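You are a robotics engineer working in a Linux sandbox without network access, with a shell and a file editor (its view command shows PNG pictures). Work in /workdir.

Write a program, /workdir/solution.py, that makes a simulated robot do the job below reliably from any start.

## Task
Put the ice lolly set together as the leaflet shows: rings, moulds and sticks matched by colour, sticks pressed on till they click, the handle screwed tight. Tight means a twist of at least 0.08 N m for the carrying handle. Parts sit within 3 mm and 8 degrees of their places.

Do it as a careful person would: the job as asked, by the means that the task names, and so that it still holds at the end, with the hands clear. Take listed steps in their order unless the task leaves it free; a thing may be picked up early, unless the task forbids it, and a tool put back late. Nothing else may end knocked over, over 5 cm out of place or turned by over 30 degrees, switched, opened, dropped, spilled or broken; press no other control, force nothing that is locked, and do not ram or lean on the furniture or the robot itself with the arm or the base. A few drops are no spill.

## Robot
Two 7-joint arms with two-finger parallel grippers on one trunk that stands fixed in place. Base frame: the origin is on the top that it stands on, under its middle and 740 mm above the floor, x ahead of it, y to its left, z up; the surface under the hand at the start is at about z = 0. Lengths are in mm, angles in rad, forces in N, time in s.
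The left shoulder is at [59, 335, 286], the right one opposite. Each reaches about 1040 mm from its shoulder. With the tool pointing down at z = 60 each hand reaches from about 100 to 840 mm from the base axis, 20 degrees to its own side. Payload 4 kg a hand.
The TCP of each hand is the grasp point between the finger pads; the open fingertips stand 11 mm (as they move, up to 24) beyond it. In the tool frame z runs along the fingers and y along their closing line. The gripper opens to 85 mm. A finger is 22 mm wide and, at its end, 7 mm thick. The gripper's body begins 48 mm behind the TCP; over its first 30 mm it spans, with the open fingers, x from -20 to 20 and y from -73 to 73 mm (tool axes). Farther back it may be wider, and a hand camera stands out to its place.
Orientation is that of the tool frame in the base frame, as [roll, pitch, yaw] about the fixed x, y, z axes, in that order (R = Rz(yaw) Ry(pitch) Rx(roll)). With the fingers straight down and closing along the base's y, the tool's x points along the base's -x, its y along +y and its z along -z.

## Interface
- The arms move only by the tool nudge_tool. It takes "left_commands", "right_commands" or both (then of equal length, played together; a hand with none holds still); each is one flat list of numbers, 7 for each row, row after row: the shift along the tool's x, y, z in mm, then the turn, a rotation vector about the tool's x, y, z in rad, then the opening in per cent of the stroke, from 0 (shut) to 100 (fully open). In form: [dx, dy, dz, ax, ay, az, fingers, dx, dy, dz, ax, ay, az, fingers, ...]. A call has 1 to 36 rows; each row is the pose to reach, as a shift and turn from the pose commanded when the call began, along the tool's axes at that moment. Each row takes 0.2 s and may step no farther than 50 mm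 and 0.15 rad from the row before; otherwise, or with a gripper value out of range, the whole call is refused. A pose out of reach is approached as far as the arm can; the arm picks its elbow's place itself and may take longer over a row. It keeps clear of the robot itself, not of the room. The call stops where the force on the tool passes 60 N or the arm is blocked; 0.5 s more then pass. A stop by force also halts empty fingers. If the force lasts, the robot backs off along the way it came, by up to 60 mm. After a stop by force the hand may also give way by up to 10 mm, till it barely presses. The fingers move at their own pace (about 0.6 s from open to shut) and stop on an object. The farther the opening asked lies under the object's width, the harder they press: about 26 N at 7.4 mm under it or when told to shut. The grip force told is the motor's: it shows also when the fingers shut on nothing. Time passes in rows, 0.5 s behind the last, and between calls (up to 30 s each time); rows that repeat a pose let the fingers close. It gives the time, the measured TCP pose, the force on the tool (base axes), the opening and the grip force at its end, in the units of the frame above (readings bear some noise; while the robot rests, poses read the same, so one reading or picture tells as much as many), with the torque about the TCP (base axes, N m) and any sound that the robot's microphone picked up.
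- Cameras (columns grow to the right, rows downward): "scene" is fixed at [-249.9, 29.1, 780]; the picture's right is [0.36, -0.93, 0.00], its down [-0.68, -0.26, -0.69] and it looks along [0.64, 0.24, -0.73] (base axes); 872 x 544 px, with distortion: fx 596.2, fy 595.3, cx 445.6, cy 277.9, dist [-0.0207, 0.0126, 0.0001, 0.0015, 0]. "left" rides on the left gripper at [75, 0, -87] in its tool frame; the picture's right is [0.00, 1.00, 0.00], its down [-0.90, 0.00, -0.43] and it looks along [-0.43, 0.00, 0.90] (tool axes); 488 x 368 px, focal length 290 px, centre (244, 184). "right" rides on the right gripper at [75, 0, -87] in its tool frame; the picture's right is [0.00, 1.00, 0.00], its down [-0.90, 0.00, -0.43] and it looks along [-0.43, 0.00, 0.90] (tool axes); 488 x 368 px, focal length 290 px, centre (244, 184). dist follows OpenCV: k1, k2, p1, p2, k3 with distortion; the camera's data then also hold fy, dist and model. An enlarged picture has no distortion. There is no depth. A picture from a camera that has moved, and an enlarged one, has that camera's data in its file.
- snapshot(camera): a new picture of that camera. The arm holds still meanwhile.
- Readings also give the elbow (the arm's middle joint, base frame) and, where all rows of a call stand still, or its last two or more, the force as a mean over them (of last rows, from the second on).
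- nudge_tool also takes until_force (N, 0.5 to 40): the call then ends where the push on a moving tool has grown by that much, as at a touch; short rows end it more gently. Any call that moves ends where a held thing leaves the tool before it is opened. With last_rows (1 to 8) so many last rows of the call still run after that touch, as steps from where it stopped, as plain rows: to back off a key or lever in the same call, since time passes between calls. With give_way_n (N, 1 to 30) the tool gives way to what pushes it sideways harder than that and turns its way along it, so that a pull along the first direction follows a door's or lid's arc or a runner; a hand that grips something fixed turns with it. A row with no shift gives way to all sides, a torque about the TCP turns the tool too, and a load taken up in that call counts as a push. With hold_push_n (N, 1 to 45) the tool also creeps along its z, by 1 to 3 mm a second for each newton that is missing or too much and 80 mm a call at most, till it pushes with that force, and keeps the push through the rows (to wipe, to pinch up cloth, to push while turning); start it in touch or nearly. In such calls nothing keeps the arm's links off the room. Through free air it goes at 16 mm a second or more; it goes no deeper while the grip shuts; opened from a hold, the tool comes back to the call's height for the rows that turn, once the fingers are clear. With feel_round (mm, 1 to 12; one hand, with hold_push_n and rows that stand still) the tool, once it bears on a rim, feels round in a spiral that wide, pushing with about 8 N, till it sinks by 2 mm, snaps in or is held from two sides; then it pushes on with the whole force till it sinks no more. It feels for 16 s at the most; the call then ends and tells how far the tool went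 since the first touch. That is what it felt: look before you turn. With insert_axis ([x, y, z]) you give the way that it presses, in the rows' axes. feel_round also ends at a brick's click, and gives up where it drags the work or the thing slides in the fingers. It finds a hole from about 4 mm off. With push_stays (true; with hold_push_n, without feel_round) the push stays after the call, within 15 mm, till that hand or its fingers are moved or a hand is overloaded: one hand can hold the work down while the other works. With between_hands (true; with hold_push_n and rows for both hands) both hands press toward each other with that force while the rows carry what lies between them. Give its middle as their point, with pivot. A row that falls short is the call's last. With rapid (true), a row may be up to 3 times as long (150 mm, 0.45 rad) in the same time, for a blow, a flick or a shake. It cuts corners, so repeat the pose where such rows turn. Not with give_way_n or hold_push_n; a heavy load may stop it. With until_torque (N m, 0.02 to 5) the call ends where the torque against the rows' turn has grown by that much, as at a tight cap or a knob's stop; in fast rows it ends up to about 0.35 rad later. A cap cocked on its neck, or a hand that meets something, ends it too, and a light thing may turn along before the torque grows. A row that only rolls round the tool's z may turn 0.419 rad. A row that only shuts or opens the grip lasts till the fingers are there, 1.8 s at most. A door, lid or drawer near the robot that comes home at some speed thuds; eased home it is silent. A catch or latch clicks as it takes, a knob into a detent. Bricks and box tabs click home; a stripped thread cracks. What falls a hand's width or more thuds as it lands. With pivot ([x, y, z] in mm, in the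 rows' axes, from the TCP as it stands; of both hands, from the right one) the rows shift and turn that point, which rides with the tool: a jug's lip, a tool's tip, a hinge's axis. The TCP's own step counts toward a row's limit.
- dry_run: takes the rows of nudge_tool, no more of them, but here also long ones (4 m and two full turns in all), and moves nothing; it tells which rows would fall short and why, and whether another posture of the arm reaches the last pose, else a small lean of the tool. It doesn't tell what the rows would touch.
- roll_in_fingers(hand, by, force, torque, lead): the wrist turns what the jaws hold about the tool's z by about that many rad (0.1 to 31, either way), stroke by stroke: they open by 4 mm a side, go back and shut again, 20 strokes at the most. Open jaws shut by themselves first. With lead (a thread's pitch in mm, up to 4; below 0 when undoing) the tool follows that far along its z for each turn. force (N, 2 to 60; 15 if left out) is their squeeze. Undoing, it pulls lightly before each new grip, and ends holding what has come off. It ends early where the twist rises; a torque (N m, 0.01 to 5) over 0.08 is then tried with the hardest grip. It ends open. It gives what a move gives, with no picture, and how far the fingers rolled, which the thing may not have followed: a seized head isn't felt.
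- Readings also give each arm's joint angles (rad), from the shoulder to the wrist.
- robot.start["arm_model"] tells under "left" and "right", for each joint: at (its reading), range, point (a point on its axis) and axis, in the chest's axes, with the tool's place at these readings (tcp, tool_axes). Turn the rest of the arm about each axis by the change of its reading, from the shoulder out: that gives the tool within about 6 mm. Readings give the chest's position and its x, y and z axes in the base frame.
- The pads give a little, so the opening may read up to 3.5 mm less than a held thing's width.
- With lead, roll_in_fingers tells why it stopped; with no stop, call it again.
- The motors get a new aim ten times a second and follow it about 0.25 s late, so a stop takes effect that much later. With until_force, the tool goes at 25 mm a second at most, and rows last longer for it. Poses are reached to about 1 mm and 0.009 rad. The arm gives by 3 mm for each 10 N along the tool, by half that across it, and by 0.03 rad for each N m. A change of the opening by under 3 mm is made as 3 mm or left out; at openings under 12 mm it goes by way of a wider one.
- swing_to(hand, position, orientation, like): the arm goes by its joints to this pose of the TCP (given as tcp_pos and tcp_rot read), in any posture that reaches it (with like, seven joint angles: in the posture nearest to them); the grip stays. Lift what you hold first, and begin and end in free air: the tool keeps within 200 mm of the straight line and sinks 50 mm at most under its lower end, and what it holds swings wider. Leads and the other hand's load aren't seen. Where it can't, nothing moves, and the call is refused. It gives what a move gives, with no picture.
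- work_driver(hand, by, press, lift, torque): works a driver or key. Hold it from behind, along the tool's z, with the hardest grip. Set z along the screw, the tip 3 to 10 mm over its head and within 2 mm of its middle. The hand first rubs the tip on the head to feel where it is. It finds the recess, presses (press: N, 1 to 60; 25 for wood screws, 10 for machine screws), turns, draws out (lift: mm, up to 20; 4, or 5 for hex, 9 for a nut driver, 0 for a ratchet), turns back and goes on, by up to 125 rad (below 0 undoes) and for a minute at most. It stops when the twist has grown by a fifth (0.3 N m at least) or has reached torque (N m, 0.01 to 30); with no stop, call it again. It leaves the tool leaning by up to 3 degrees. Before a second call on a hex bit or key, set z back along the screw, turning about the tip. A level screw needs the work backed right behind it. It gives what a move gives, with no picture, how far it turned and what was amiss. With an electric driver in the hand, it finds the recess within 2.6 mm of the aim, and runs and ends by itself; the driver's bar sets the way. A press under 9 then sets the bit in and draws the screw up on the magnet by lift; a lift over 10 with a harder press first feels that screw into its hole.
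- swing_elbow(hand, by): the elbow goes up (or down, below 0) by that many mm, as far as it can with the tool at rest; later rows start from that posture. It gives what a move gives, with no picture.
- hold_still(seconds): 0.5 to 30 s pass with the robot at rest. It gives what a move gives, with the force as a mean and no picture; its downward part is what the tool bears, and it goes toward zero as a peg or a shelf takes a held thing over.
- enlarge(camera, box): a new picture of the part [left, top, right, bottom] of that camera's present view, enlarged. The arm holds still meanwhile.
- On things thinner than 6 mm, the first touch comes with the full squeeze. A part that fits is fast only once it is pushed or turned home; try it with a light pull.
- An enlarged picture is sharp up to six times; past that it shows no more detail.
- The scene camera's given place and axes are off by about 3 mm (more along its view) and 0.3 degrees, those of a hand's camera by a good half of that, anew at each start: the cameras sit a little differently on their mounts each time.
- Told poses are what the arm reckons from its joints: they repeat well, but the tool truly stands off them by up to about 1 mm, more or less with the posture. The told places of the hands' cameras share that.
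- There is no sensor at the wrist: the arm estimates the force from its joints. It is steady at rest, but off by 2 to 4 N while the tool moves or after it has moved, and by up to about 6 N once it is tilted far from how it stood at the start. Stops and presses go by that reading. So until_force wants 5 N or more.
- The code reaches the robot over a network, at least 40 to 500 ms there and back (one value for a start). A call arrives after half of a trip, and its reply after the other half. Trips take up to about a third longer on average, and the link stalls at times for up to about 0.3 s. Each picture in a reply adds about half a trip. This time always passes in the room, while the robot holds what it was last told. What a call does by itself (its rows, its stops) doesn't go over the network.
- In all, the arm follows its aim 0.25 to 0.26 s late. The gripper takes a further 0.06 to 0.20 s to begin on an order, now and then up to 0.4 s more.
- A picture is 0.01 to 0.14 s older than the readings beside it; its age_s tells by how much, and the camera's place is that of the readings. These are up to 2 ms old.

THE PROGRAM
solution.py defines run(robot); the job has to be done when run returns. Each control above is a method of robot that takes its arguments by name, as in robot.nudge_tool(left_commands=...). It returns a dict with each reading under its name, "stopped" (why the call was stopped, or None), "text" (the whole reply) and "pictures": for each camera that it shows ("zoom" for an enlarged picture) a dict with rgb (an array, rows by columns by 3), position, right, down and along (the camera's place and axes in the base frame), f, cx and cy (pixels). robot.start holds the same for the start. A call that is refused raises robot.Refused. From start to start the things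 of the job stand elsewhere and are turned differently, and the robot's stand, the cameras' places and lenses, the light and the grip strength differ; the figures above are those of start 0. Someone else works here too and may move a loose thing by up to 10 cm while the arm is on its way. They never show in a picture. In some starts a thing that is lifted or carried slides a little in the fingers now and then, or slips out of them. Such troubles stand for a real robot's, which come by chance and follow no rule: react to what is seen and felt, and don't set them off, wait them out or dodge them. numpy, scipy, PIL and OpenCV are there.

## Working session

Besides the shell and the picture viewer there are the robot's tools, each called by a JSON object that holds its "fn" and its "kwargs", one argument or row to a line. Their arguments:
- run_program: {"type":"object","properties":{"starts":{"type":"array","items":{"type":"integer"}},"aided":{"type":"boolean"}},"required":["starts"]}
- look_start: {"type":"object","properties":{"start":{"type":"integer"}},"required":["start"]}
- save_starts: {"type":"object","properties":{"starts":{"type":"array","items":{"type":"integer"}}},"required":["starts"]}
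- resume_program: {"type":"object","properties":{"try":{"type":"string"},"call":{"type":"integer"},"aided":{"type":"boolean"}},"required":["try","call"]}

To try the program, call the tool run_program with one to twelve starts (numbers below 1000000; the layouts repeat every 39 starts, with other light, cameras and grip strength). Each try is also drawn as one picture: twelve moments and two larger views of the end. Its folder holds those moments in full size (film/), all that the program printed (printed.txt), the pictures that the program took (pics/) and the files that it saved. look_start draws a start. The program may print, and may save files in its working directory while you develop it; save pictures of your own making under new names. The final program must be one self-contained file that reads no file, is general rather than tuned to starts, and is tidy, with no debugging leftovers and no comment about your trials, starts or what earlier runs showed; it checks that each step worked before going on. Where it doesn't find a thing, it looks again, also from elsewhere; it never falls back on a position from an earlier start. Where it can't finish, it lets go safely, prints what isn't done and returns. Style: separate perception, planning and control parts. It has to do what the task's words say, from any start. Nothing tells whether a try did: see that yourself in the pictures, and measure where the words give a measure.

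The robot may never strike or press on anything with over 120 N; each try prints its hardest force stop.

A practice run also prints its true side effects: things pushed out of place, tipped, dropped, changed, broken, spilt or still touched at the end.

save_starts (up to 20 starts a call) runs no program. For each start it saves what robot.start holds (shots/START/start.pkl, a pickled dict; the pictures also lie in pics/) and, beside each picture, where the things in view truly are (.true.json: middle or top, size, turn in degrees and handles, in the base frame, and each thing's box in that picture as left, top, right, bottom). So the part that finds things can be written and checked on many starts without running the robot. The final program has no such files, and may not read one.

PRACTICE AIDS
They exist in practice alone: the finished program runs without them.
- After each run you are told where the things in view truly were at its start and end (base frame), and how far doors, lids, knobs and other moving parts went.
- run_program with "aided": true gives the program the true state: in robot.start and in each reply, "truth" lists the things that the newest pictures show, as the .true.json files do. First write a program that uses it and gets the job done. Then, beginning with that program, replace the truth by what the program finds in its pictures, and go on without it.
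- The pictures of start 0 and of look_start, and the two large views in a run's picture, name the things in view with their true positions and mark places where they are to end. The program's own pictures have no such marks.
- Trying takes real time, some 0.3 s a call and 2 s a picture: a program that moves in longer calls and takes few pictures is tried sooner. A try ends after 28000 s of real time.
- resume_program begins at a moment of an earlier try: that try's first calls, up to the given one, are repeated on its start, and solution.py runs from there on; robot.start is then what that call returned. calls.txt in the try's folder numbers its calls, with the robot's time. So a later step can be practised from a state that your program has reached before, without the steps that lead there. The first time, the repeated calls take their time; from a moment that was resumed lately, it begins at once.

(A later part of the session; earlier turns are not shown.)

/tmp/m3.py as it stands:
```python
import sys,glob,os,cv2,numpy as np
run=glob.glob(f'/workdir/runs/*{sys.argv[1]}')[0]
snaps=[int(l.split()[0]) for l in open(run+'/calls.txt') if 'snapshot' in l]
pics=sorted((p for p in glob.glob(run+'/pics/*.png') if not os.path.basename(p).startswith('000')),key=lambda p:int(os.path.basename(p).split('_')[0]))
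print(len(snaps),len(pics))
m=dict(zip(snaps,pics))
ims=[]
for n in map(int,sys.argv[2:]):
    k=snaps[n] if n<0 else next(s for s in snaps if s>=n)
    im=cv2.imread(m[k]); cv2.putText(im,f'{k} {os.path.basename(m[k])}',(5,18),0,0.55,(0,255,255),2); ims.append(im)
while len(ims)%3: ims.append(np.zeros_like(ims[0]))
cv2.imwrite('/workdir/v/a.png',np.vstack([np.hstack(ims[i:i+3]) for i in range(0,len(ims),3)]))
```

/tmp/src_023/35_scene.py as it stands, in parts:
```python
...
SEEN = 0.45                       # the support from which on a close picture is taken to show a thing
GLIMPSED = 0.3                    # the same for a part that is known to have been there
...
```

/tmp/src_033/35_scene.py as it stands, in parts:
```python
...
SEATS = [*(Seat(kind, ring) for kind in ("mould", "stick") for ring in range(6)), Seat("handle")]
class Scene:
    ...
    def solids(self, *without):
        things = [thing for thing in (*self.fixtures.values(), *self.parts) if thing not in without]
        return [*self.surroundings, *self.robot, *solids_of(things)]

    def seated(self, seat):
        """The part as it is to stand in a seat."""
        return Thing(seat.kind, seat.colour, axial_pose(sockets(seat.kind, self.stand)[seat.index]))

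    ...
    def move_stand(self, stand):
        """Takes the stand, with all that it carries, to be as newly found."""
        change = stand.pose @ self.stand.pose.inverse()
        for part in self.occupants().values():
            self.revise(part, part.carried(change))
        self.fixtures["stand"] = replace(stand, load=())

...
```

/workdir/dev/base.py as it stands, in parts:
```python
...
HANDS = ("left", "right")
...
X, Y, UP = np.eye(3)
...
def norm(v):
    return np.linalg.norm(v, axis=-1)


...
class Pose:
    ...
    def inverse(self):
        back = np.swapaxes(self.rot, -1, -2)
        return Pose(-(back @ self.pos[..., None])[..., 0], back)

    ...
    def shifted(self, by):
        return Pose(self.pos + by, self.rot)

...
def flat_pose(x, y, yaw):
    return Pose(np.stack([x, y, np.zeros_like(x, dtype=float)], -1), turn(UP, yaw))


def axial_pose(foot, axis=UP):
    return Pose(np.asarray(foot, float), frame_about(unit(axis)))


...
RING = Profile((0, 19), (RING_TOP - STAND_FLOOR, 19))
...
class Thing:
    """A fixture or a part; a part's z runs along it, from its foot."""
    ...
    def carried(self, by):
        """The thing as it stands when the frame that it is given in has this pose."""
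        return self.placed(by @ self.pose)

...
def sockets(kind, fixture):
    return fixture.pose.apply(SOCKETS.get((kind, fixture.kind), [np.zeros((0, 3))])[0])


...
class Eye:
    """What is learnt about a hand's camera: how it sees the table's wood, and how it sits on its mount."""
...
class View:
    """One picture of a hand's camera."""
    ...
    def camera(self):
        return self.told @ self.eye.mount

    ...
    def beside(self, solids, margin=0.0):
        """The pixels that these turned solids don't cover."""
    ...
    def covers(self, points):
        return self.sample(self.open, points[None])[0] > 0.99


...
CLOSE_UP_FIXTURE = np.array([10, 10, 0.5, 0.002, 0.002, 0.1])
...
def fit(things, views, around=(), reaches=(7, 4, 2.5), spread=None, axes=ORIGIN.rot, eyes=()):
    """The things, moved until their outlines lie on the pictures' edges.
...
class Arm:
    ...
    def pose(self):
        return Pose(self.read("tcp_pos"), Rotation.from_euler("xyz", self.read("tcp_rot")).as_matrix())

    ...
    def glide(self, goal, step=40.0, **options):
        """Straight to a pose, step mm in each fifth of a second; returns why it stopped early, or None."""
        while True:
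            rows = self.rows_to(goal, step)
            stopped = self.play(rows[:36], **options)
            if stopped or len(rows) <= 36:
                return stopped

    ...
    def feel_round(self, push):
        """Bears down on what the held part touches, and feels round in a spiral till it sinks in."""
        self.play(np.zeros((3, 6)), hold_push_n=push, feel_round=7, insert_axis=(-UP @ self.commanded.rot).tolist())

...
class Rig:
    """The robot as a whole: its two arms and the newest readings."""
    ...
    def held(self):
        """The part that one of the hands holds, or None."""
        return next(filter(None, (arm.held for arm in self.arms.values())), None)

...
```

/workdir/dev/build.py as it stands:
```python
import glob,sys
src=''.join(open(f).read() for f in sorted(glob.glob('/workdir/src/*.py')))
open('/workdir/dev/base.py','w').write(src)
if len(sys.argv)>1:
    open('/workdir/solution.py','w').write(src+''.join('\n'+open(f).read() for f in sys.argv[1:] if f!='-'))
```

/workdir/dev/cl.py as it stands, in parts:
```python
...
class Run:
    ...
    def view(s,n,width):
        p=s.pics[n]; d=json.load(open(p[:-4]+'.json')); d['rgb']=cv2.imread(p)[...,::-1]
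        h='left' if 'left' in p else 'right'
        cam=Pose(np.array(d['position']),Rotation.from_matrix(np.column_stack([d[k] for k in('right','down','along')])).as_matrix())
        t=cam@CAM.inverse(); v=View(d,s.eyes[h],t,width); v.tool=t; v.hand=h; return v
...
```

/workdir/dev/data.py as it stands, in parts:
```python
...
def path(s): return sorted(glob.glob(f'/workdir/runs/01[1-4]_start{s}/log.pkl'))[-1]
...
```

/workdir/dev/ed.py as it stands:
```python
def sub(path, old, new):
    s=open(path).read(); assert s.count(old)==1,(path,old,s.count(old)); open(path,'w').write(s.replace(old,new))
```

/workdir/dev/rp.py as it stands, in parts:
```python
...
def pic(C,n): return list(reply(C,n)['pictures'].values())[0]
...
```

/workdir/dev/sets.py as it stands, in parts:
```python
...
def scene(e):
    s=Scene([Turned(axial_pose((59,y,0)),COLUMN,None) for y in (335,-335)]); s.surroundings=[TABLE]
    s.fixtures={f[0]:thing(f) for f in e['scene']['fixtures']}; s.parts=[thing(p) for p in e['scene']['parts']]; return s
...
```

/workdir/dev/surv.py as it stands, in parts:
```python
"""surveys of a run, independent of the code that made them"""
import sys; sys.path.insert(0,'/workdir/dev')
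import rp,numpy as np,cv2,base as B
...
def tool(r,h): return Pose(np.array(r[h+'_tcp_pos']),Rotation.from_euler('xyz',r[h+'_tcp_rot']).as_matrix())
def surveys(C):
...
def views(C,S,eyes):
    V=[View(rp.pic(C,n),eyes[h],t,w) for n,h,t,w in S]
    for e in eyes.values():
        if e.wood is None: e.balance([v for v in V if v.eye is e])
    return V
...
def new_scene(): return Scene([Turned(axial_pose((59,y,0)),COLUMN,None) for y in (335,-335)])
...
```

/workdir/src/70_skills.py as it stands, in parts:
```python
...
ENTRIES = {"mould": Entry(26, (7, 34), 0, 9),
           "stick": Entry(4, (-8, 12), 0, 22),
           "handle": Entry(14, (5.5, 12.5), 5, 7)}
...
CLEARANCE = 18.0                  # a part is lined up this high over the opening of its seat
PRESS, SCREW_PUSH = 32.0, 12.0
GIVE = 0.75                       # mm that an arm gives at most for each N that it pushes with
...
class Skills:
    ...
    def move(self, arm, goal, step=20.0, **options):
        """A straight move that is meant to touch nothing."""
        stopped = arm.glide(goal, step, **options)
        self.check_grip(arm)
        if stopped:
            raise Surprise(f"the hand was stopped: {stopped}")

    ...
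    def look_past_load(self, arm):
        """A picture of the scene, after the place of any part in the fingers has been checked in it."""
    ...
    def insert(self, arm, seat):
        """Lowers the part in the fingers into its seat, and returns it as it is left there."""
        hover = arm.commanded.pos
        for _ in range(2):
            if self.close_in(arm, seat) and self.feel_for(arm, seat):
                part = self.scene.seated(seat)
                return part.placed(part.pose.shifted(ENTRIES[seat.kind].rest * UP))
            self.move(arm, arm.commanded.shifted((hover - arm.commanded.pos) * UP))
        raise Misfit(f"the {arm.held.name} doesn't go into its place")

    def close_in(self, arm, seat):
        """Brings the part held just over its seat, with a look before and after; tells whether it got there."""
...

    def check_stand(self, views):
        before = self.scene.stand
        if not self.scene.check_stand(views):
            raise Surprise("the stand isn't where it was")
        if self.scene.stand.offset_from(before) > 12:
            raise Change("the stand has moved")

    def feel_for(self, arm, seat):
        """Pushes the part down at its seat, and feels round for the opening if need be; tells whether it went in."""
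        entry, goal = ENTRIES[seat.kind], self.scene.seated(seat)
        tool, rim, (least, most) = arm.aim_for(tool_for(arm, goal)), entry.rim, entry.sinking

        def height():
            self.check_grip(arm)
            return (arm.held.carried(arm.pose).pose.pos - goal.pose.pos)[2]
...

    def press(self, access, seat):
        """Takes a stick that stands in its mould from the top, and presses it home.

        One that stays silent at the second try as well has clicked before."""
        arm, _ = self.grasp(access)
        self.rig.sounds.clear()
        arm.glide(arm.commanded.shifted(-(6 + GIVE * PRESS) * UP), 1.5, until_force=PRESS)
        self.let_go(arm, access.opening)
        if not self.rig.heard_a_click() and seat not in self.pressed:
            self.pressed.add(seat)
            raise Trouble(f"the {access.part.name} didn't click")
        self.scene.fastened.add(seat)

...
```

View /workdir/runs/035_start8666/film.png

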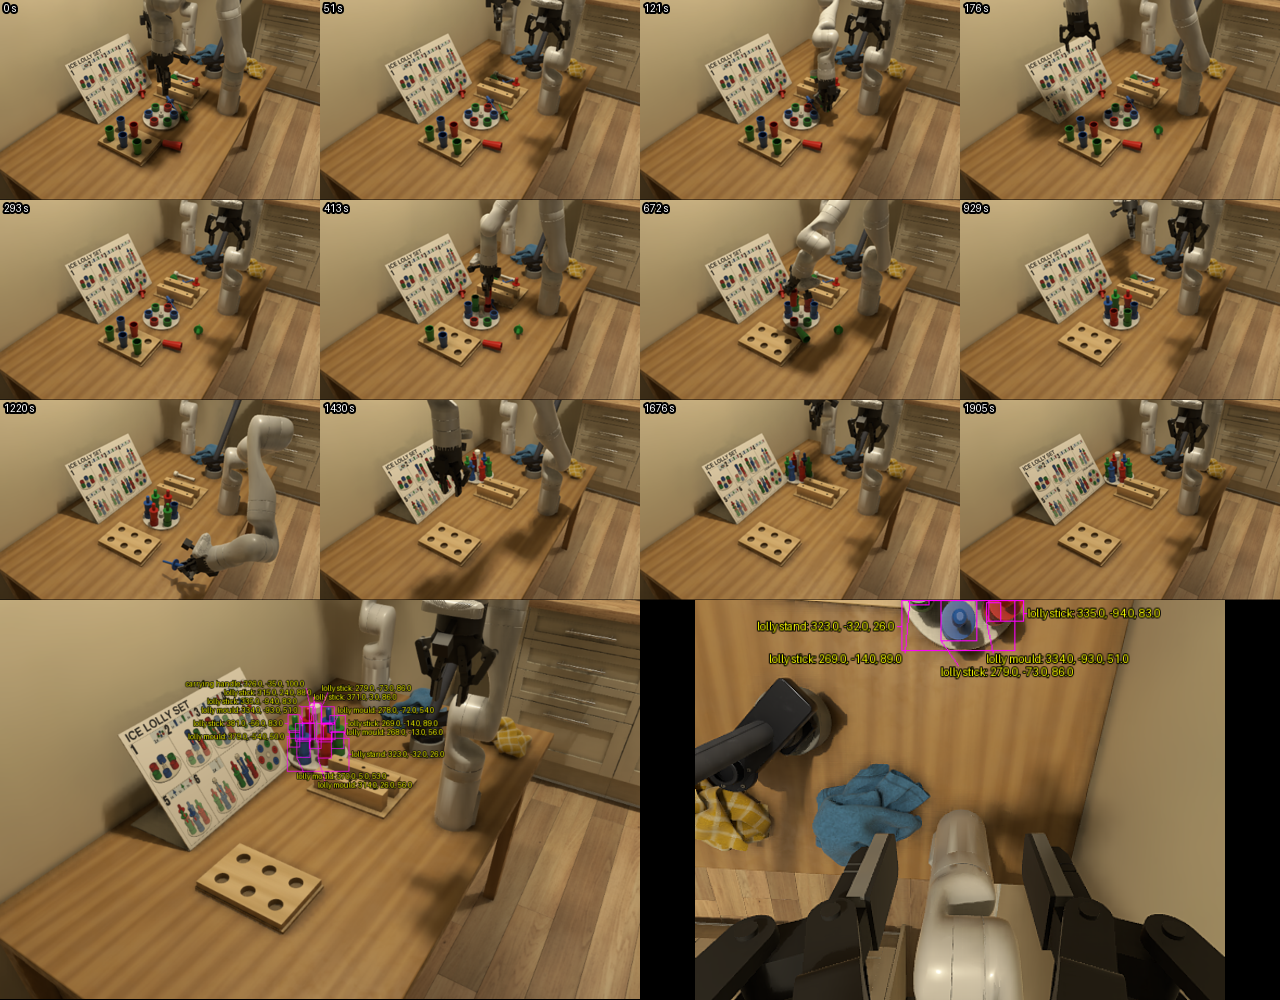

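```bash
cd /workdir; awk '$1>480{printf "%s:%s:%s ", $1,$2,substr($4,1,4)} NR%12==0&&$1>480{print ""}' runs/035_start8666/calls.txt
```

```text
481:1177.9:nudg 482:1179.2:nudg 483:1182.0:nudg 484:1183.4:nudg 485:1183.6:snap 486:1187.1:swin 487:1189.8:swin 488:1189.9:snap 489:1195.2:nudg 490:1201.2:nudg 491:1202.2:nudg 492:1204.5:nudg 
493:1204.7:snap 494:1206.4:nudg 495:1208.9:swin 496:1209.0:snap 497:1209.3:dry_ 498:1212.5:nudg 499:1212.7:snap 500:1213.0:dry_ 501:1215.4:nudg 502:1216.7:nudg 503:1219.7:nudg 504:1221.0:nudg 
505:1221.1:snap 506:1226.1:swin 507:1230.0:swin 508:1230.2:snap 509:1235.0:nudg 510:1235.2:snap 511:1236.7:nudg 512:1237.5:nudg 513:1242.8:nudg 514:1243.9:nudg 515:1246.2:nudg 516:1246.3:snap 
517:1250.7:swin 518:1251.7:nudg 519:1258.9:swin 520:1259.0:snap 521:1259.3:dry_ 522:1262.5:nudg 523:1262.6:snap 524:1262.9:dry_ 525:1265.5:nudg 526:1266.6:nudg 527:1269.5:nudg 528:1270.7:nudg 
529:1270.9:snap 530:1278.1:swin 531:1284.1:swin 532:1284.2:snap 533:1288.7:nudg 534:1288.9:snap 535:1290.4:nudg 536:1291.7:nudg 537:1295.7:nudg 538:1296.9:nudg 539:1298.0:nudg 540:1300.0:nudg 
541:1306.6:nudg 542:1308.6:nudg 543:1308.7:snap 544:1313.9:nudg 545:1314.1:snap 546:1315.8:nudg 547:1317.0:nudg 548:1322.0:nudg 549:1323.0:nudg 550:1324.1:nudg 551:1326.2:nudg 552:1343.4:nudg 
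553:1345.3:nudg 554:1346.2:nudg 555:1348.3:swin 556:1352.0:swin 557:1354.5:swin 558:1354.7:snap 559:1358.0:nudg 560:1359.3:nudg 561:1361.7:nudg 562:1361.9:snap 563:1369.8:swin 564:1375.3:swin 
565:1375.4:snap 566:1378.0:swin 567:1378.2:snap 568:1380.5:swin 569:1380.7:snap 570:1383.5:swin 571:1383.6:snap 572:1385.6:swin 573:1385.8:snap 574:1389.0:swin 575:1389.1:snap 576:1394.5:swin 
577:1394.7:snap 578:1397.1:swin 579:1397.3:snap 580:1404.3:swin 581:1404.4:snap 582:1414.1:swin 583:1414.3:snap 584:1430.5:swin 585:1430.6:snap 586:1439.3:swin 587:1446.2:swin 588:1446.3:snap 
589:1448.8:swin 590:1449.0:snap 591:1451.9:swin 592:1452.0:snap 593:1456.5:swin 594:1456.7:snap 595:1461.0:swin 596:1461.2:snap 597:1464.6:swin 598:1464.8:snap 599:1467.9:swin 600:1468.1:snap 
601:1473.6:swin 602:1473.8:snap 603:1476.5:swin 604:1478.9:swin 605:1479.1:snap 606:1510.0:nudg 607:1512.8:swin 608:1512.9:snap 609:1513.6:dry_ 610:1516.8:nudg 611:1517.0:snap 612:1518.1:dry_ 
613:1520.5:nudg 614:1521.8:nudg 615:1523.0:nudg 616:1523.9:nudg 617:1524.8:nudg 618:1525.7:nudg 619:1526.6:nudg 620:1527.5:nudg 621:1528.5:nudg 622:1530.2:nudg 623:1531.2:nudg 624:1532.4:nudg 
625:1534.1:nudg 626:1535.8:nudg 627:1537.4:nudg 628:1539.1:nudg 629:1540.8:nudg 630:1542.4:nudg 631:1544.1:nudg 632:1545.4:nudg 633:1548.4:nudg 634:1549.8:nudg 635:1551.0:nudg 636:1552.7:nudg 
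637:1554.4:nudg 638:1556.0:nudg 639:1557.7:nudg 640:1559.4:nudg 641:1561.0:nudg 642:1562.7:nudg 643:1564.0:nudg 644:1567.1:nudg 645:1569.4:nudg 646:1570.7:nudg 647:1572.3:nudg 648:1573.8:nudg 
649:1575.5:nudg 650:1577.1:nudg 651:1578.2:nudg 652:1579.9:nudg 653:1581.6:nudg 654:1583.0:nudg 655:1584.7:nudg 656:1586.0:nudg 657:1588.6:nudg 658:1590.5:nudg 659:1591.7:nudg 660:1593.0:nudg 
661:1595.3:nudg 662:1597.9:swin 663:1600.4:swin 664:1606.3:swin 665:1606.5:snap 666:1608.8:swin 667:1608.9:snap 668:1612.3:swin 669:1612.4:snap 670:1614.9:swin 671:1615.0:snap 672:1617.7:swin 
673:1617.8:snap 674:1620.0:swin 675:1622.0:swin 676:1622.2:snap 677:1628.4:swin 678:1628.6:snap 679:1630.9:swin 680:1631.1:snap 681:1634.2:swin 682:1634.4:snap 683:1646.5:swin 684:1646.7:snap 
685:1662.2:swin 686:1662.3:snap 687:1666.8:swin 688:1671.2:swin 689:1676.2:swin 690:1676.3:snap 691:1680.9:swin 692:1681.0:snap 693:1684.7:swin 694:1684.9:snap 695:1690.2:swin 696:1690.3:snap 
697:1693.9:swin 698:1694.0:snap 699:1698.7:swin 700:1698.9:snap 701:1701.0:swin 702:1701.2:snap 703:1706.3:swin 704:1706.5:snap 705:1709.2:swin 706:1711.7:swin 707:1711.8:snap 708:1742.8:nudg 
709:1745.3:swin 710:1745.5:snap 711:1746.1:dry_ 712:1749.3:nudg 713:1749.5:snap 714:1750.5:dry_ 715:1752.9:nudg 716:1754.2:nudg 717:1755.4:nudg 718:1756.5:nudg 719:1757.6:nudg 720:1758.7:nudg 
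721:1759.7:nudg 722:1760.8:nudg 723:1761.8:nudg 724:1762.9:nudg 725:1764.0:nudg 726:1765.2:nudg 727:1766.9:nudg 728:1768.6:nudg 729:1770.2:nudg 730:1771.9:nudg 731:1773.6:nudg 732:1775.2:nudg 
733:1776.9:nudg 734:1777.9:nudg 735:1780.7:nudg 736:1782.5:nudg 737:1784.3:nudg 738:1786.0:nudg 739:1787.7:nudg 740:1789.4:nudg 741:1790.8:nudg 742:1792.3:nudg 743:1793.8:nudg 744:1795.5:nudg 
745:1797.1:nudg 746:1798.8:nudg 747:1800.4:nudg 748:1801.5:nudg 749:1805.3:nudg 750:1807.5:nudg 751:1808.7:nudg 752:1810.4:nudg 753:1812.0:nudg 754:1813.7:nudg 755:1815.3:nudg 756:1817.0:nudg 
757:1818.7:nudg 758:1820.2:nudg 759:1821.8:nudg 760:1822.9:nudg 761:1826.6:nudg 762:1827.8:nudg 763:1829.1:nudg 764:1830.8:nudg 765:1832.2:nudg 766:1833.7:nudg 767:1835.3:nudg 768:1836.8:nudg 
769:1838.2:nudg 770:1839.7:nudg 771:1841.2:nudg 772:1842.6:nudg 773:1844.3:nudg 774:1846.0:nudg 775:1847.7:nudg 776:1849.3:nudg 777:1850.4:nudg 778:1853.7:nudg 779:1854.7:nudg 780:1856.0:nudg 
781:1857.7:nudg 782:1859.3:nudg 783:1861.0:nudg 784:1862.5:nudg 785:1863.9:nudg 786:1865.4:nudg 787:1867.0:nudg 788:1868.5:nudg 789:1870.0:nudg 790:1871.6:nudg 791:1873.3:nudg 792:1874.4:nudg 
793:1878.8:nudg 794:1879.9:nudg 795:1881.2:nudg 796:1882.8:nudg 797:1884.5:nudg 798:1886.2:nudg 799:1887.6:nudg 800:1889.1:nudg 801:1890.6:nudg 802:1892.0:nudg 803:1893.1:nudg 804:1895.1:nudg 
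805:1896.1:nudg 806:1897.0:nudg 807:1899.2:nudg 808:1901.9:swin 809:1904.5:swin 
```

```bash
cd /workdir; python3 /tmp/m3.py 035_start8666 523 529 532 534 543 545 558 562 565
```

```text
202 202
```

View /workdir/v/a.png

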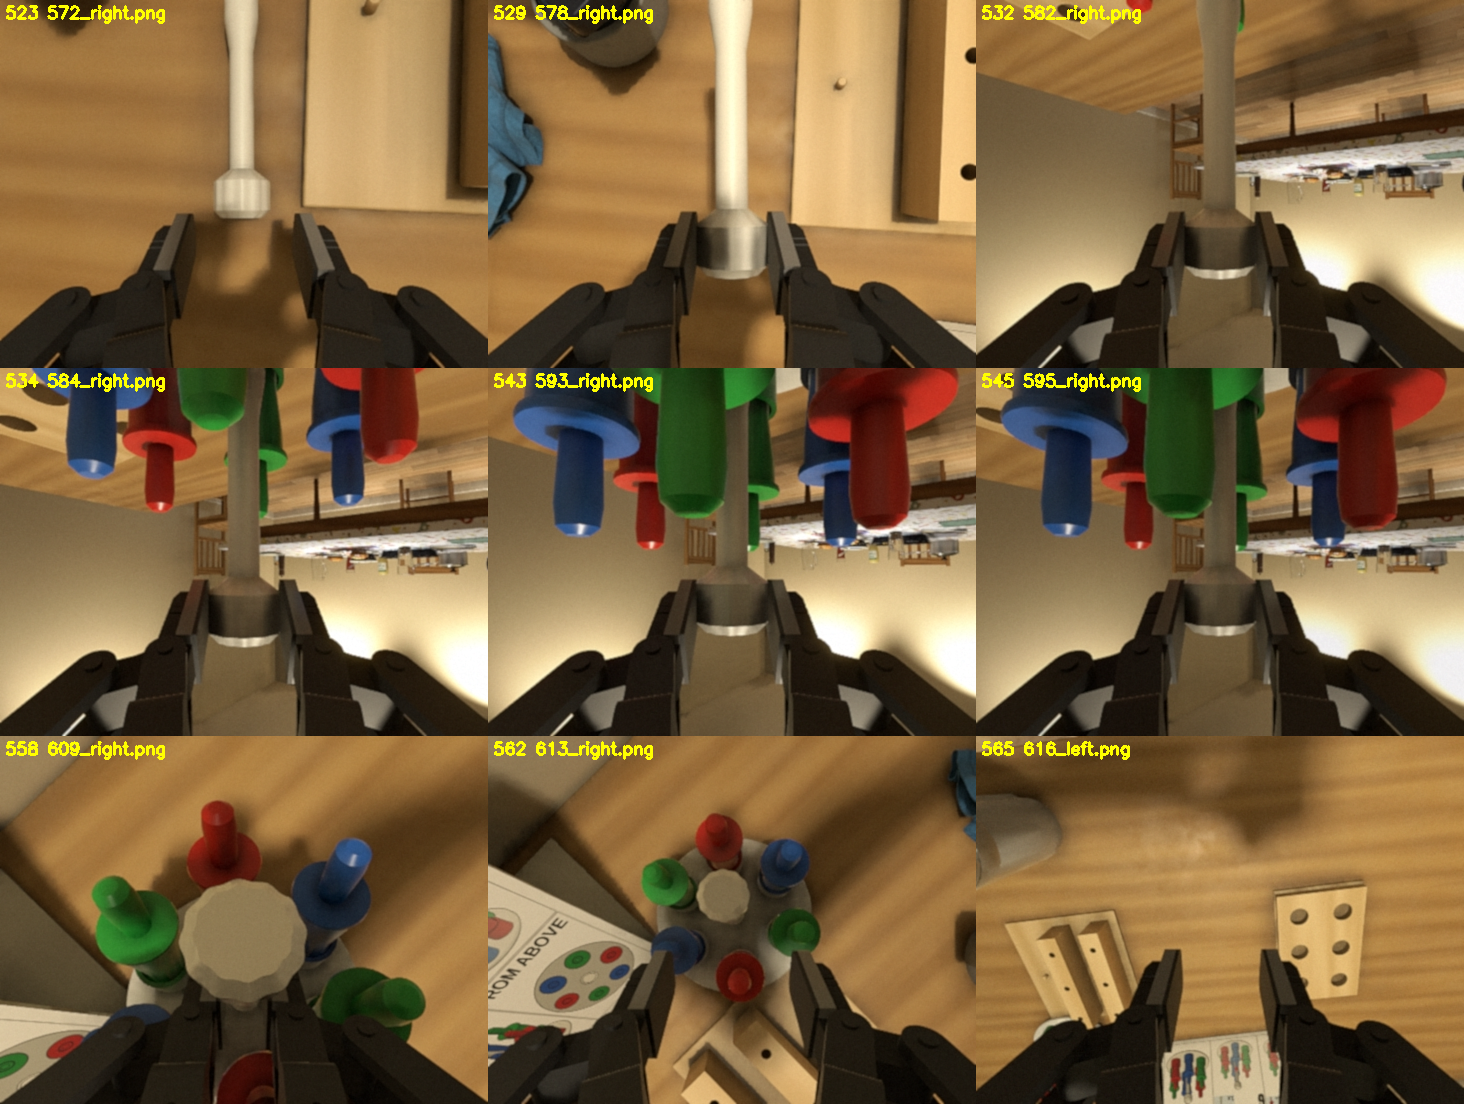

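```bash
cd /workdir; cp solution.py /tmp/solution_035.py; rm -rf /tmp/src_035; cp -r src /tmp/src_035
cat > solution.py <<'E'
import numpy as np
from scipy.spatial.transform import Rotation as R
def run(robot):
    s=robot.start
    print([l[:300] for l in s['text'].split('\n') if not l.startswith(('left','chest','truth','right_joint','right_elb'))])
    def truth():
        r=robot.snapshot(camera='scene')
        print([(t['name'],t['centre'],t.get('tilt'),t.get('yaw')) for t in r['truth'] if t['name'] in('carrying handle','lolly stand')])
    truth()
    robot.snapshot(camera='right')
    rot=R.from_euler('xyz',s['right_tcp_rot']).as_matrix()
    for dz in (3,4,4,5,5,5):
        robot.nudge_tool(right_commands=[*(np.array([0,0,dz])@rot),0,0,0,0])
        r=robot.hold_still(seconds=1); print(dz,r['right_tcp_pos'],r['right_contact_force'],r['right_moment'],r['right_grip_width']); truth()
        robot.snapshot(camera='right')
E
```

```text
(no output)
```

{"fn": "resume_program", "kwargs": {
  "try": "035_start8666",
  "call": 537,
  "aided": true
}}

```text
start 8666: the program ran to its end; ended at 1314 s after 26 calls; force stops 0; side effects: lo handle is still touched; picture: runs/036_start8666/film.png
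truly, at the start (base frame, mm): lolly stand middle [388.0, 320.0, 22.0], turned -135.0 degrees; lolly mould middle [530.0, 431.0, 47.0], turned -135.0 degrees; lolly mould middle [531.0, 531.0, 47.0], turned -135.0 degrees; lolly mould middle [579.0, 381.0, 47.0], turned -135.0 degrees; lolly mould middle [385.0, 514.0, 17.0], turned -119.0 degrees; lolly mould middle [630.0, 432.0, 47.0], turned -135.0 degrees; lolly mould middle [581.0, 481.0, 47.0], turned -135.0 degrees; lolly stick middle [169.0, 170.0, 57.0], turned 48.0 degrees; lolly stick middle [248.0, 31.0, 31.0], turned -51.0 degrees; lolly stick middle [317.0, 237.0, 17.0], turned 73.0 degrees; lolly stick middle [445.0, 106.0, 23.0], turned -22.0 degrees; lolly stick middle [282.0, 329.0, 23.0], turned -48.0 degrees; lolly stick middle [201.0, 90.0, 31.0], turned -86.0 degrees; carrying handle middle [179.0, 1.0, 13.0], turned -134.0 degrees; lolly leaflet middle [591.0, 88.0, 133.0], turned -137.0 degrees; stick board middle [237.0, 138.0, 30.0], turned -135.0 degrees
truly, at the end (base frame, mm): lolly stand middle [388.0, 320.0, 22.0], turned -135.0 degrees; lolly mould middle [346.0, 278.0, 49.0], turned 165.0 degrees; lolly mould middle [402.0, 262.0, 49.0], turned 166.0 degrees; lolly mould middle [446.0, 304.0, 49.0], turned -180.0 degrees; lolly mould middle [430.0, 363.0, 49.0], turned 88.0 degrees; lolly mould middle [372.0, 378.0, 49.0], turned -23.0 degrees; lolly mould middle [330.0, 336.0, 49.0], turned -165.0 degrees; lolly stick middle [346.0, 278.0, 82.0], turned -80.0 degrees; lolly stick middle [372.0, 378.0, 82.0], turned 110.0 degrees; lolly stick middle [446.0, 304.0, 82.0], turned -84.0 degrees; lolly stick middle [430.0, 363.0, 82.0], turned -176.0 degrees; lolly stick middle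 [402.0, 262.0, 82.0], turned -161.0 degrees; lolly stick middle [330.0, 336.0, 82.0], turned 58.0 degrees; carrying handle middle [381.0, 321.0, 132.0], turned -4.0 degrees; stick board middle [237.0, 138.0, 30.0], turned -135.0 degrees; mould board middle [555.0, 456.0, 12.0], turned -135.0 degrees
['t: 1295.7', 'right_tcp_pos: [383.3, 305.2, 169.9]', 'right_tcp_rot: [3.138, 1.051, -1.445]', 'right_contact_force: [-0.5, 1.8, 4.7]', 'right_moment: [-0.61, -0.17, 0.06]', 'right_grip_width: 31.6', 'right_grasp_force: 44.3', "right joints allow a turn about the tool's z of: [2.269, -3.84]", "stopped in row 17 (right hand): the force on the tool changed by as much as was asked; the commanded pose now lies on the row's line, as far along as the tool got"]
[('lolly stand', [388.0, 320.0, 22.0], 0, -135.0), ('carrying handle', [381.0, 321.0, 110.0], 0, -6.0)]
3 [383.3, 305.2, 173.2] [-1.0, 1.1, 2.6] [-0.33, -0.05, -0.19] 31.1
[('lolly stand', [388.0, 320.0, 22.0], 0, -135.0), ('carrying handle', [381.0, 321.0, 110.0], 0, -4.0)]
4 [383.2, 305.1, 176.9] [-0.6, 2.2, 0.6] [-0.37, 0.01, -0.2] 31.1
[('lolly stand', [388.0, 320.0, 22.0], 0, -135.0), ('carrying handle', [381.0, 321.0, 114.0], 0, -4.0)]
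4 [383.3, 305.0, 180.9] [0.6, 2.1, 1.4] [-0.4, 0.13, -0.17] 31.1
[('lolly stand', [388.0, 320.0, 22.0], 0, -135.0), ('carrying handle', [381.0, 321.0, 118.0], 0, -4.0)]
5 [383.1, 305.0, 185.7] [0.0, 1.5, 1.5] [-0.41, -0.02, -0.22] 31.1
[('lolly stand', [388.0, 320.0, 22.0], 0, -135.0), ('carrying handle', [381.0, 321.0, 123.0], 0, -4.0)]
5 [383.2, 304.9, 191.1] [1.4, 1.8, 1.0] [-0.3, 0.19, -0.18] 31.1
[('lolly stand', [388.0, 320.0, 22.0], 0, -135.0), ('carrying handle', [381.0, 321.0, 128.0], 0, -4.0)]
5 [383.0, 305.0, 195.5] [-0.8, 0.8, 1.2] [-0.34, -0.01, -0.26] 31.1
[('lolly stand', [388.0, 320.0, 22.0], 0, -135.0), ('carrying handle', [381.0, 321.0, 132.0], 0, -4.0)]
```

```bash
cd /workdir; cat > dev/p_handle.py <<'E'

np.set_printoptions(suppress=True,precision=2,linewidth=200)
def run(robot):
    rig=Rig(robot); arm=rig.arms['right']; arm.opening=0.0
    call=rig.call
    def loud(c,**k):
        r=call(c,**k)
        print(' ',round(r['t'],1),r['right_tcp_pos'],r['right_tcp_rot'],r['right_contact_force'],r['right_moment'],r['right_grip_width'],[l[:260] for l in r['text'].split('\n') if not l.startswith(('left','right','chest','truth','t:'))])
        return r
    rig.call=loud
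    def truth():
        r=robot.snapshot(camera='right')
        r=robot.snapshot(camera='scene')
        print('   truth',[(t['centre'],t.get('tilt'),t.get('yaw')) for t in r['truth'] if t['name'] in('carrying handle','lolly stand')])
    y=arm.pose.rot[:,1]; z0=arm.pose.pos[2]; p=arm.commanded
    arm.glide(p.shifted(5*UP),3); arm.glide(p.shifted(5*UP-6*y),3)
    arm.glide(p.shifted(-6*y-(12.5+0.75*7)*UP),1.5,until_force=7); print('sunk',z0-arm.pose.pos[2]); truth()
    if z0-arm.pose.pos[2]<5.5:
        arm.feel_round(7); print('sunk',z0-arm.pose.pos[2]); truth()
    for dz in (5,5,5,5,5):
        arm.glide(arm.commanded.shifted(dz*UP),3); print('sunk',z0-arm.pose.pos[2]); truth()
E
python3 dev/build.py dev/p_handle.py
```

```text
(no output)
```

{"fn": "resume_program", "kwargs": {
  "try": "035_start8666",
  "call": 537,
  "aided": true
}}

```text
start 8666: the program ran to its end; ended at 1311 s after 20 calls; force stops 0; side effects: lo handle is still touched; picture: runs/037_start8666/film.png
truly, at the start (base frame, mm): lolly stand middle [388.0, 320.0, 22.0], turned -135.0 degrees; lolly mould middle [530.0, 431.0, 47.0], turned -135.0 degrees; lolly mould middle [531.0, 531.0, 47.0], turned -135.0 degrees; lolly mould middle [579.0, 381.0, 47.0], turned -135.0 degrees; lolly mould middle [385.0, 514.0, 17.0], turned -119.0 degrees; lolly mould middle [630.0, 432.0, 47.0], turned -135.0 degrees; lolly mould middle [581.0, 481.0, 47.0], turned -135.0 degrees; lolly stick middle [169.0, 170.0, 57.0], turned 48.0 degrees; lolly stick middle [248.0, 31.0, 31.0], turned -51.0 degrees; lolly stick middle [317.0, 237.0, 17.0], turned 73.0 degrees; lolly stick middle [445.0, 106.0, 23.0], turned -22.0 degrees; lolly stick middle [282.0, 329.0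, 23.0], turned -48.0 degrees; lolly stick middle [201.0, 90.0, 31.0], turned -86.0 degrees; carrying handle middle [179.0, 1.0, 13.0], turned -134.0 degrees; lolly leaflet middle [591.0, 88.0, 133.0], turned -137.0 degrees; stick board middle [237.0, 138.0, 30.0], turned -135.0 degrees
truly, at the end (base frame, mm): lolly stand middle [387.0, 320.0, 22.0], turned -135.0 degrees; lolly mould middle [345.0, 278.0, 49.0], turned 165.0 degrees; lolly mould middle [402.0, 262.0, 49.0], turned 166.0 degrees; lolly mould middle [445.0, 305.0, 49.0], turned 180.0 degrees; lolly mould middle [430.0, 363.0, 49.0], turned 89.0 degrees; lolly mould middle [371.0, 378.0, 49.0], turned -23.0 degrees; lolly mould middle [330.0, 336.0, 49.0], turned -165.0 degrees; lolly stick middle [345.0, 278.0, 82.0], turned -80.0 degrees; lolly stick middle [371.0, 378.0, 82.0], turned 110.0 degrees; lolly stick middle [445.0, 305.0, 82.0], turned -84.0 degrees; lolly stick middle [430.0, 363.0, 82.0], turned -176.0 degrees; lolly stick middle [402.0, 262.0, 82.0], turned -161.0 degrees; lolly stick middle [330.0, 336.0, 82.0], turned 58.0 degrees; carrying handle middle [387.0, 321.0, 126.0], turned -6.0 degrees; stick board middle [237.0, 138.0, 30.0], turned -135.0 degrees; mould board middle [555.0, 456.0, 12.0], turned -135.0 degrees
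  1296.7 [383.1, 304.9, 175.1] [3.138, 1.049, -1.445] [-0.3, 0.3, 0.6] [-0.08, -0.15, -0.18] 31.6 []
  1297.8 [389.4, 305.5, 174.6] [3.136, 1.049, -1.447] [0.1, 1.3, 1.6] [-0.52, -0.21, -0.02] 31.6 []
  1301.3 [389.8, 304.5, 161.0] [3.131, 1.056, -1.452] [0.5, -0.3, 1.9] [-0.31, -0.09, -0.03] 31.6 ["stopped in row 14 (right hand): the force on the tool changed by as much as was asked; the commanded pose now lies on the row's line, as far along as the tool got"]
sunk 8.900000000000006
   truth [([388.0, 320.0, 22.0], 0, -135.0), ([388.0, 320.0, 101.0], 0, -6.0)]
  1303.6 [388.7, 305.9, 165.5] [3.141, 1.049, -1.442] [0.1, 1.3, 2.7] [-0.53, 0.31, -0.08] 31.6 []
sunk 4.400000000000006
   truth [([387.0, 320.0, 22.0], 0, -135.0), ([387.0, 321.0, 106.0], 1, -6.0)]
  1305.9 [388.6, 305.6, 170.9] [-3.133, 1.049, -1.437] [0.7, 2.2, 0.5] [-0.56, 0.19, -0.1] 31.6 []
sunk -1.0
   truth [([387.0, 320.0, 22.0], 0, -135.0), ([387.0, 321.0, 111.0], 1, -6.0)]
  1307.4 [388.8, 305.6, 175.9] [-3.133, 1.049, -1.437] [-0.9, 1.4, 0.3] [-0.3, 0.18, -0.34] 31.6 []
sunk -6.0
   truth [([387.0, 320.0, 22.0], 0, -135.0), ([387.0, 321.0, 116.0], 1, -6.0)]
  1309.0 [389.0, 305.6, 181.4] [-3.131, 1.049, -1.435] [0.3, 2.7, 1.2] [-0.29, 0.17, -0.31] 31.6 []
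sunk -11.5
   truth [([387.0, 320.0, 22.0], 0, -135.0), ([387.0, 321.0, 121.0], 1, -6.0)]
  1310.5 [388.9, 305.7, 185.4] [-3.135, 1.049, -1.437] [-0.2, 1.7, 1.2] [-0.3, -0.02, -0.09] 31.6 []
sunk -15.5
   truth [([387.0, 320.0, 22.0], 0, -135.0), ([387.0, 321.0, 126.0], 1, -6.0)]
```

```bash
cd /workdir; cat > dev/p_handle.py <<'E'

np.set_printoptions(suppress=True,precision=2,linewidth=200)
def run(robot):
    rig=Rig(robot); arm=rig.arms['right']; arm.opening=0.0
    call=rig.call
    def loud(c,**k):
        r=call(c,**k)
        if LOUD: print(' ',round(r['t'],1),r['right_tcp_pos'],r['right_tcp_rot'],r['right_contact_force'],r['right_moment'],r['right_grip_width'],[l[:200] for l in r['text'].split('\n') if not l.startswith(('left','right','chest','truth','t:','stopped in'))])
        return r
    rig.call=loud
    def truth():
        r=robot.snapshot(camera='right')
        T={t['name']:t for t in r['truth']}
        if 'lolly stand' not in T: T={t['name']:t for t in robot.snapshot(camera='scene')['truth']}
        print('   sunk %.1f truth'%(z0-arm.pose.pos[2]),[(t['centre'],t.get('tilt'),t.get('yaw')) for t in (T['carrying handle'],T['lolly stand'])])
        return T
    global LOUD
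    y=arm.pose.rot[:,1]; z0=arm.pose.pos[2]; p=arm.commanded; LOUD=False
    arm.glide(p.shifted(5*UP),3)
    for off in ((-2,1.5,0),(0,3,0),(3,0,0),(-3,0,0),(0,-4,0)):
        print('OFF',off); c=-6*y+off
        arm.glide(p.shifted(5*UP+c),3)
        arm.glide(p.shifted(c-(12.5+0.75*7)*UP),1.5,until_force=7); print('   touch %.1f'%(z0-arm.pose.pos[2]))
        if z0-arm.pose.pos[2]<5.5:
            LOUD=True; arm.feel_round(7); LOUD=False
        truth()
        arm.glide(arm.commanded.shifted(20*UP),3); T=truth()
        if T['lolly stand']['centre'][2]>25: break
E
python3 dev/build.py dev/p_handle.py
```

```text
(no output)
```

{"fn": "resume_program", "kwargs": {
  "try": "035_start8666",
  "call": 537,
  "aided": true
}}

```text
start 8666: the program ran to its end; ended at 1322 s after 13 calls; force stops 0; side effects: lo handle is still touched; picture: runs/038_start8666/film.png
truly, at the start (base frame, mm): lolly stand middle [388.0, 320.0, 22.0], turned -135.0 degrees; lolly mould middle [530.0, 431.0, 47.0], turned -135.0 degrees; lolly mould middle [531.0, 531.0, 47.0], turned -135.0 degrees; lolly mould middle [579.0, 381.0, 47.0], turned -135.0 degrees; lolly mould middle [385.0, 514.0, 17.0], turned -119.0 degrees; lolly mould middle [630.0, 432.0, 47.0], turned -135.0 degrees; lolly mould middle [581.0, 481.0, 47.0], turned -135.0 degrees; lolly stick middle [169.0, 170.0, 57.0], turned 48.0 degrees; lolly stick middle [248.0, 31.0, 31.0], turned -51.0 degrees; lolly stick middle [317.0, 237.0, 17.0], turned 73.0 degrees; lolly stick middle [445.0, 106.0, 23.0], turned -22.0 degrees; lolly stick middle [282.0, 329.0, 23.0], turned -48.0 degrees; lolly stick middle [201.0, 90.0, 31.0], turned -86.0 degrees; carrying handle middle [179.0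, 1.0, 13.0], turned -134.0 degrees; lolly leaflet middle [591.0, 88.0, 133.0], turned -137.0 degrees; stick board middle [237.0, 138.0, 30.0], turned -135.0 degrees
truly, at the end (base frame, mm): lolly stand middle [387.0, 321.0, 42.0], turned -133.0 degrees; lolly mould middle [346.0, 276.0, 69.0], turned 167.0 degrees; lolly mould middle [404.0, 263.0, 69.0], turned 167.0 degrees; lolly mould middle [445.0, 308.0, 69.0], turned -178.0 degrees; lolly mould middle [428.0, 365.0, 69.0], turned 92.0 degrees; lolly mould middle [369.0, 379.0, 69.0], turned -20.0 degrees; lolly mould middle [329.0, 334.0, 69.0], turned -162.0 degrees; lolly stick middle [346.0, 276.0, 102.0], turned -78.0 degrees; lolly stick middle [369.0, 379.0, 101.0], turned 112.0 degrees; lolly stick middle [445.0, 308.0, 102.0], turned -82.0 degrees; lolly stick middle [428.0, 365.0, 102.0], turned -173.0 degrees; lolly stick middle [404.0, 263.0, 102.0], turned -159.0 degrees; lolly stick middle [329.0, 334.0, 101.0], turned 60.0 degrees; carrying handle middle [387.0, 321.0, 121.0], turned -6.0 degrees; stick board middle [237.0, 138.0, 30.0], turned -135.0 degrees; mould board middle [555.0, 456.0, 12.0], turned -135.0 degrees
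OFF (-2, 1.5, 0)
   touch 0.0
  1306.2 [388.7, 304.5, 160.9] [-3.139, 1.059, -1.447] [0.1, 1.5, 3.6] [-0.7, -0.03, -0.16] 31.6 ['the right tool went since the first touch: [1.8, -3.0, -9.0]']
   sunk 9.0 truth [([387.0, 320.0, 101.0], 0, -7.0), ([387.0, 320.0, 22.0], 0, -134.0)]
   sunk -11.4 truth [([387.0, 320.0, 122.0], 0, -7.0), ([386.0, 320.0, 22.0], 0, -134.0)]
OFF (0, 3, 0)
   touch 0.1
  1319.9 [388.7, 305.5, 160.6] [-3.136, 1.075, -1.444] [0.5, 2.3, 2.4] [-0.37, 0.01, -0.24] 31.6 ['the right tool went since the first touch: [-0.5, -3.8, -9.3]']
   sunk 9.3 truth [([387.0, 322.0, 101.0], 0, -6.0), ([387.0, 322.0, 22.0], 0, -132.0)]
   sunk -10.8 truth [([387.0, 321.0, 121.0], 0, -6.0), ([387.0, 321.0, 42.0], 0, -133.0)]
```

```bash
cd /workdir; export OMP_NUM_THREADS=1 OPENBLAS_NUM_THREADS=1
cat > /tmp/e3.py <<'E'
import sys; sys.path.insert(0,'/workdir/dev')
from ed import sub
S='/workdir/src/'
sub(S+'35_scene.py','''    def check_stand(self, views):
        """Fits the stand and its load to close pictures that show enough of it; tells whether it may be there."""
        ring_tops = sockets("mould", self.stand) + RING.length * UP
        if np.any([view.covers(ring_tops) for view in views], 0).sum() < 3:
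            return True
        occupants = self.occupants()
        into_stand = self.stand.pose.inverse()
        load = tuple(self.seated(seat).carried(into_stand) for seat in occupants if seat.kind != "handle")
        around = self.solids(self.stand, *(part for part in occupants.values() if part.kind != "handle"))
        stand, = fit([replace(self.stand, load=load)], views, around, reaches=(8, 5, 3, 2), spread=CLOSE_UP_FIXTURE)
        if stand.support > SEEN:
            self.move_stand(stand)
        return stand.support > SEEN
''','''    def fit_stand(self, views, lift=0.0):
        """The stand with its load as close pictures have it, if it is this high over the table."""
        occupants, into_stand = self.occupants(), self.stand.pose.inverse()
        load = tuple(self.seated(seat).carried(into_stand) for seat in occupants if seat.kind != "handle")
        around = self.solids(self.stand, *(part for part in occupants.values() if part.kind != "handle"))
        guess = replace(self.stand, pose=self.stand.pose.shifted(lift * UP), load=load)
        return fit([guess], views, around, reaches=(8, 5, 3, 2), spread=CLOSE_UP_FIXTURE)[0]

    def check_stand(self, views):
        """Fits the stand to close pictures that show enough of it; tells whether it may be there."""
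        ring_tops = sockets("mould", self.stand) + RING.length * UP
        if np.any([view.covers(ring_tops) for view in views], 0).sum() < 3:
            return True
        stand = self.fit_stand(views)
        if stand.support > SEEN:
            self.move_stand(stand)
        return stand.support > SEEN

    def stand_hangs(self, view, lift):
        """Whether a close picture has the stand off the table, after a hand has risen by lift."""
        standing, *hanging = (self.fit_stand([view], share * lift).support for share in (0, 0.5, 0.67, 0.83, 1))
        return max(hanging) > max(standing, GLIMPSED)
''')
sub(S+'70_skills.py','''            if self.close_in(arm, seat) and self.feel_for(arm, seat):
''','''            if self.close_in(arm, seat) and (self.feel_for(arm, seat) or self.has_caught(arm)):
''')
sub(S+'70_skills.py','''    def press(self, access, seat):''','''    def has_caught(self, arm):
        """Tries by a light pull whether the handle has caught on the thread; if the stand comes along, it goes back."""
        if arm.held.kind != "handle":
            return False
        self.move(arm, arm.commanded.shifted(PULL * UP), 3)
        caught = self.scene.stand_hangs(self.look_past_load(arm), PULL)
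        if caught:
            arm.glide(arm.commanded.shifted(-(PULL + 10) * UP), 1.5, until_force=ENTRIES["handle"].push)
        return caught

    def press(self, access, seat):''')
sub(S+'70_skills.py','''PRESS, SCREW_PUSH =''','''PULL = 30.0                       # a handle is lifted this far to see whether it holds the stand
PRESS, SCREW_PUSH =''')
E
python3 /tmp/e3.py; python3 dev/build.py; awk 'length>120{print FILENAME": "FNR": "length": "$0}' src/*.py
cat > dev/t58.py <<'E'
"""stand_hangs on recorded pictures with the handle held low over the stand"""
import sys; sys.path.insert(0,'/workdir/dev')
from surv import *
import glob,os
for d in sys.argv[1:]:
    run=os.path.basename(d); C=rp.load(run); SS=surveys(C); eyes={h:Eye() for h in HANDS}; views(C,SS[0],eyes)
    last=None; st=None; cand=[]
    for n in range(1,len(C)):
        name,kw,r=C[n]
        if isinstance(r,str): continue
        if name=='snapshot':
            T={t['name']:t for t in r.get('truth') or []}
            st=T.get('lolly stand',st); hd=T.get('carrying handle')
            if hd and st and 112<hd['centre'][2]<140 and norm(np.subtract(hd['centre'],st['centre'])[:2])<12: cand.append((n,kw['camera'],last,st,hd))
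        elif name!='dry_run': last=r
    for n,h,last,st,hd in cand[:1]:
        t=tool(last,h); v=View(rp.pic(C,n),eyes[h],t,last[h+'_grip_width'])
        v.open*=v.beside(Thing('handle','pale',axial_pose(np.array(hd['centre'])-66*UP)).solids,margin=1.5)
        out=[]
        for drop in (0,22,30):
            sc=new_scene(); sc.surroundings=[]
            sc.fixtures['stand']=Thing('stand','pale',flat_pose(st['centre'][0]+2.,st['centre'][1]-2.,np.radians(st['yaw']+2)).shifted(-drop*UP))
            sc.parts=[sc.seated(s) for s in SEATS[:-1]]
            out.append([round(sc.fit_stand([v],s*30).support,2) for s in (0,0.5,0.67,0.83,1)])
        print(run[4:],'cam down %.0f'%np.degrees(np.arcsin(-v.camera.rot[2,2])),*[f'{o[0]:.2f}/{max(o[1:]):.2f}' for o in out],flush=True)
E
(timeout 400 python3 dev/t58.py runs/031_* runs/034_* > /tmp/o1 2>&1 & timeout 400 python3 dev/t58.py runs/032_* runs/026_*  > /tmp/o2 2>&1; wait); cat /tmp/o1 /tmp/o2
```

```text
start101 cam down 12 0.88/0.22 0.16/0.87 0.15/0.88
start102 cam down 4 0.90/0.21 0.16/0.88 0.21/0.90
start92 cam down 20 0.93/0.26 0.19/0.93 0.16/0.93
start93 cam down 23 0.88/0.31 0.16/0.88 0.13/0.88
start95 cam down 20 0.92/0.28 0.16/0.93 0.18/0.92
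start96 cam down 20 0.89/0.24 0.18/0.88 0.11/0.89
start98 cam down 4 0.94/0.26 0.11/0.94 0.15/0.94
start99 cam down 5 0.92/0.21 0.11/0.91 0.21/0.92
start6748 cam down 4 0.96/0.25 0.15/0.95 0.12/0.96
start103 cam down 20 0.93/0.29 0.21/0.92 0.17/0.93
start104 cam down 21 0.88/0.27 0.18/0.92 0.13/0.88
start105 cam down 20 0.90/0.23 0.16/0.91 0.14/0.90
start107 cam down 3 0.93/0.24 0.19/0.90 0.13/0.93
start109 cam down 65 0.89/0.43 0.39/0.91 0.32/0.91
start110 cam down 20 0.91/0.21 0.15/0.91 0.13/0.91
start111 cam down 4 0.93/0.25 0.16/0.92 0.25/0.93
start112 cam down 4 0.85/0.23 0.21/0.82 0.10/0.85
start115 cam down 64 0.88/0.42 0.41/0.91 0.31/0.91
start48 cam down 5 0.85/0.26 0.14/0.89 0.11/0.85
start75 cam down 20 0.92/0.18 0.18/0.92 0.19/0.92
start79 cam down 6 0.94/0.22 0.16/0.91 0.20/0.94
start81 cam down 4 0.88/0.17 0.09/0.90 0.17/0.88
start85 cam down 5 0.90/0.27 0.17/0.91 0.14/0.90
start86 cam down 5 0.96/0.20 0.21/0.95 0.18/0.96
start88 cam down 20 0.94/0.22 0.14/0.93 0.17/0.94
```

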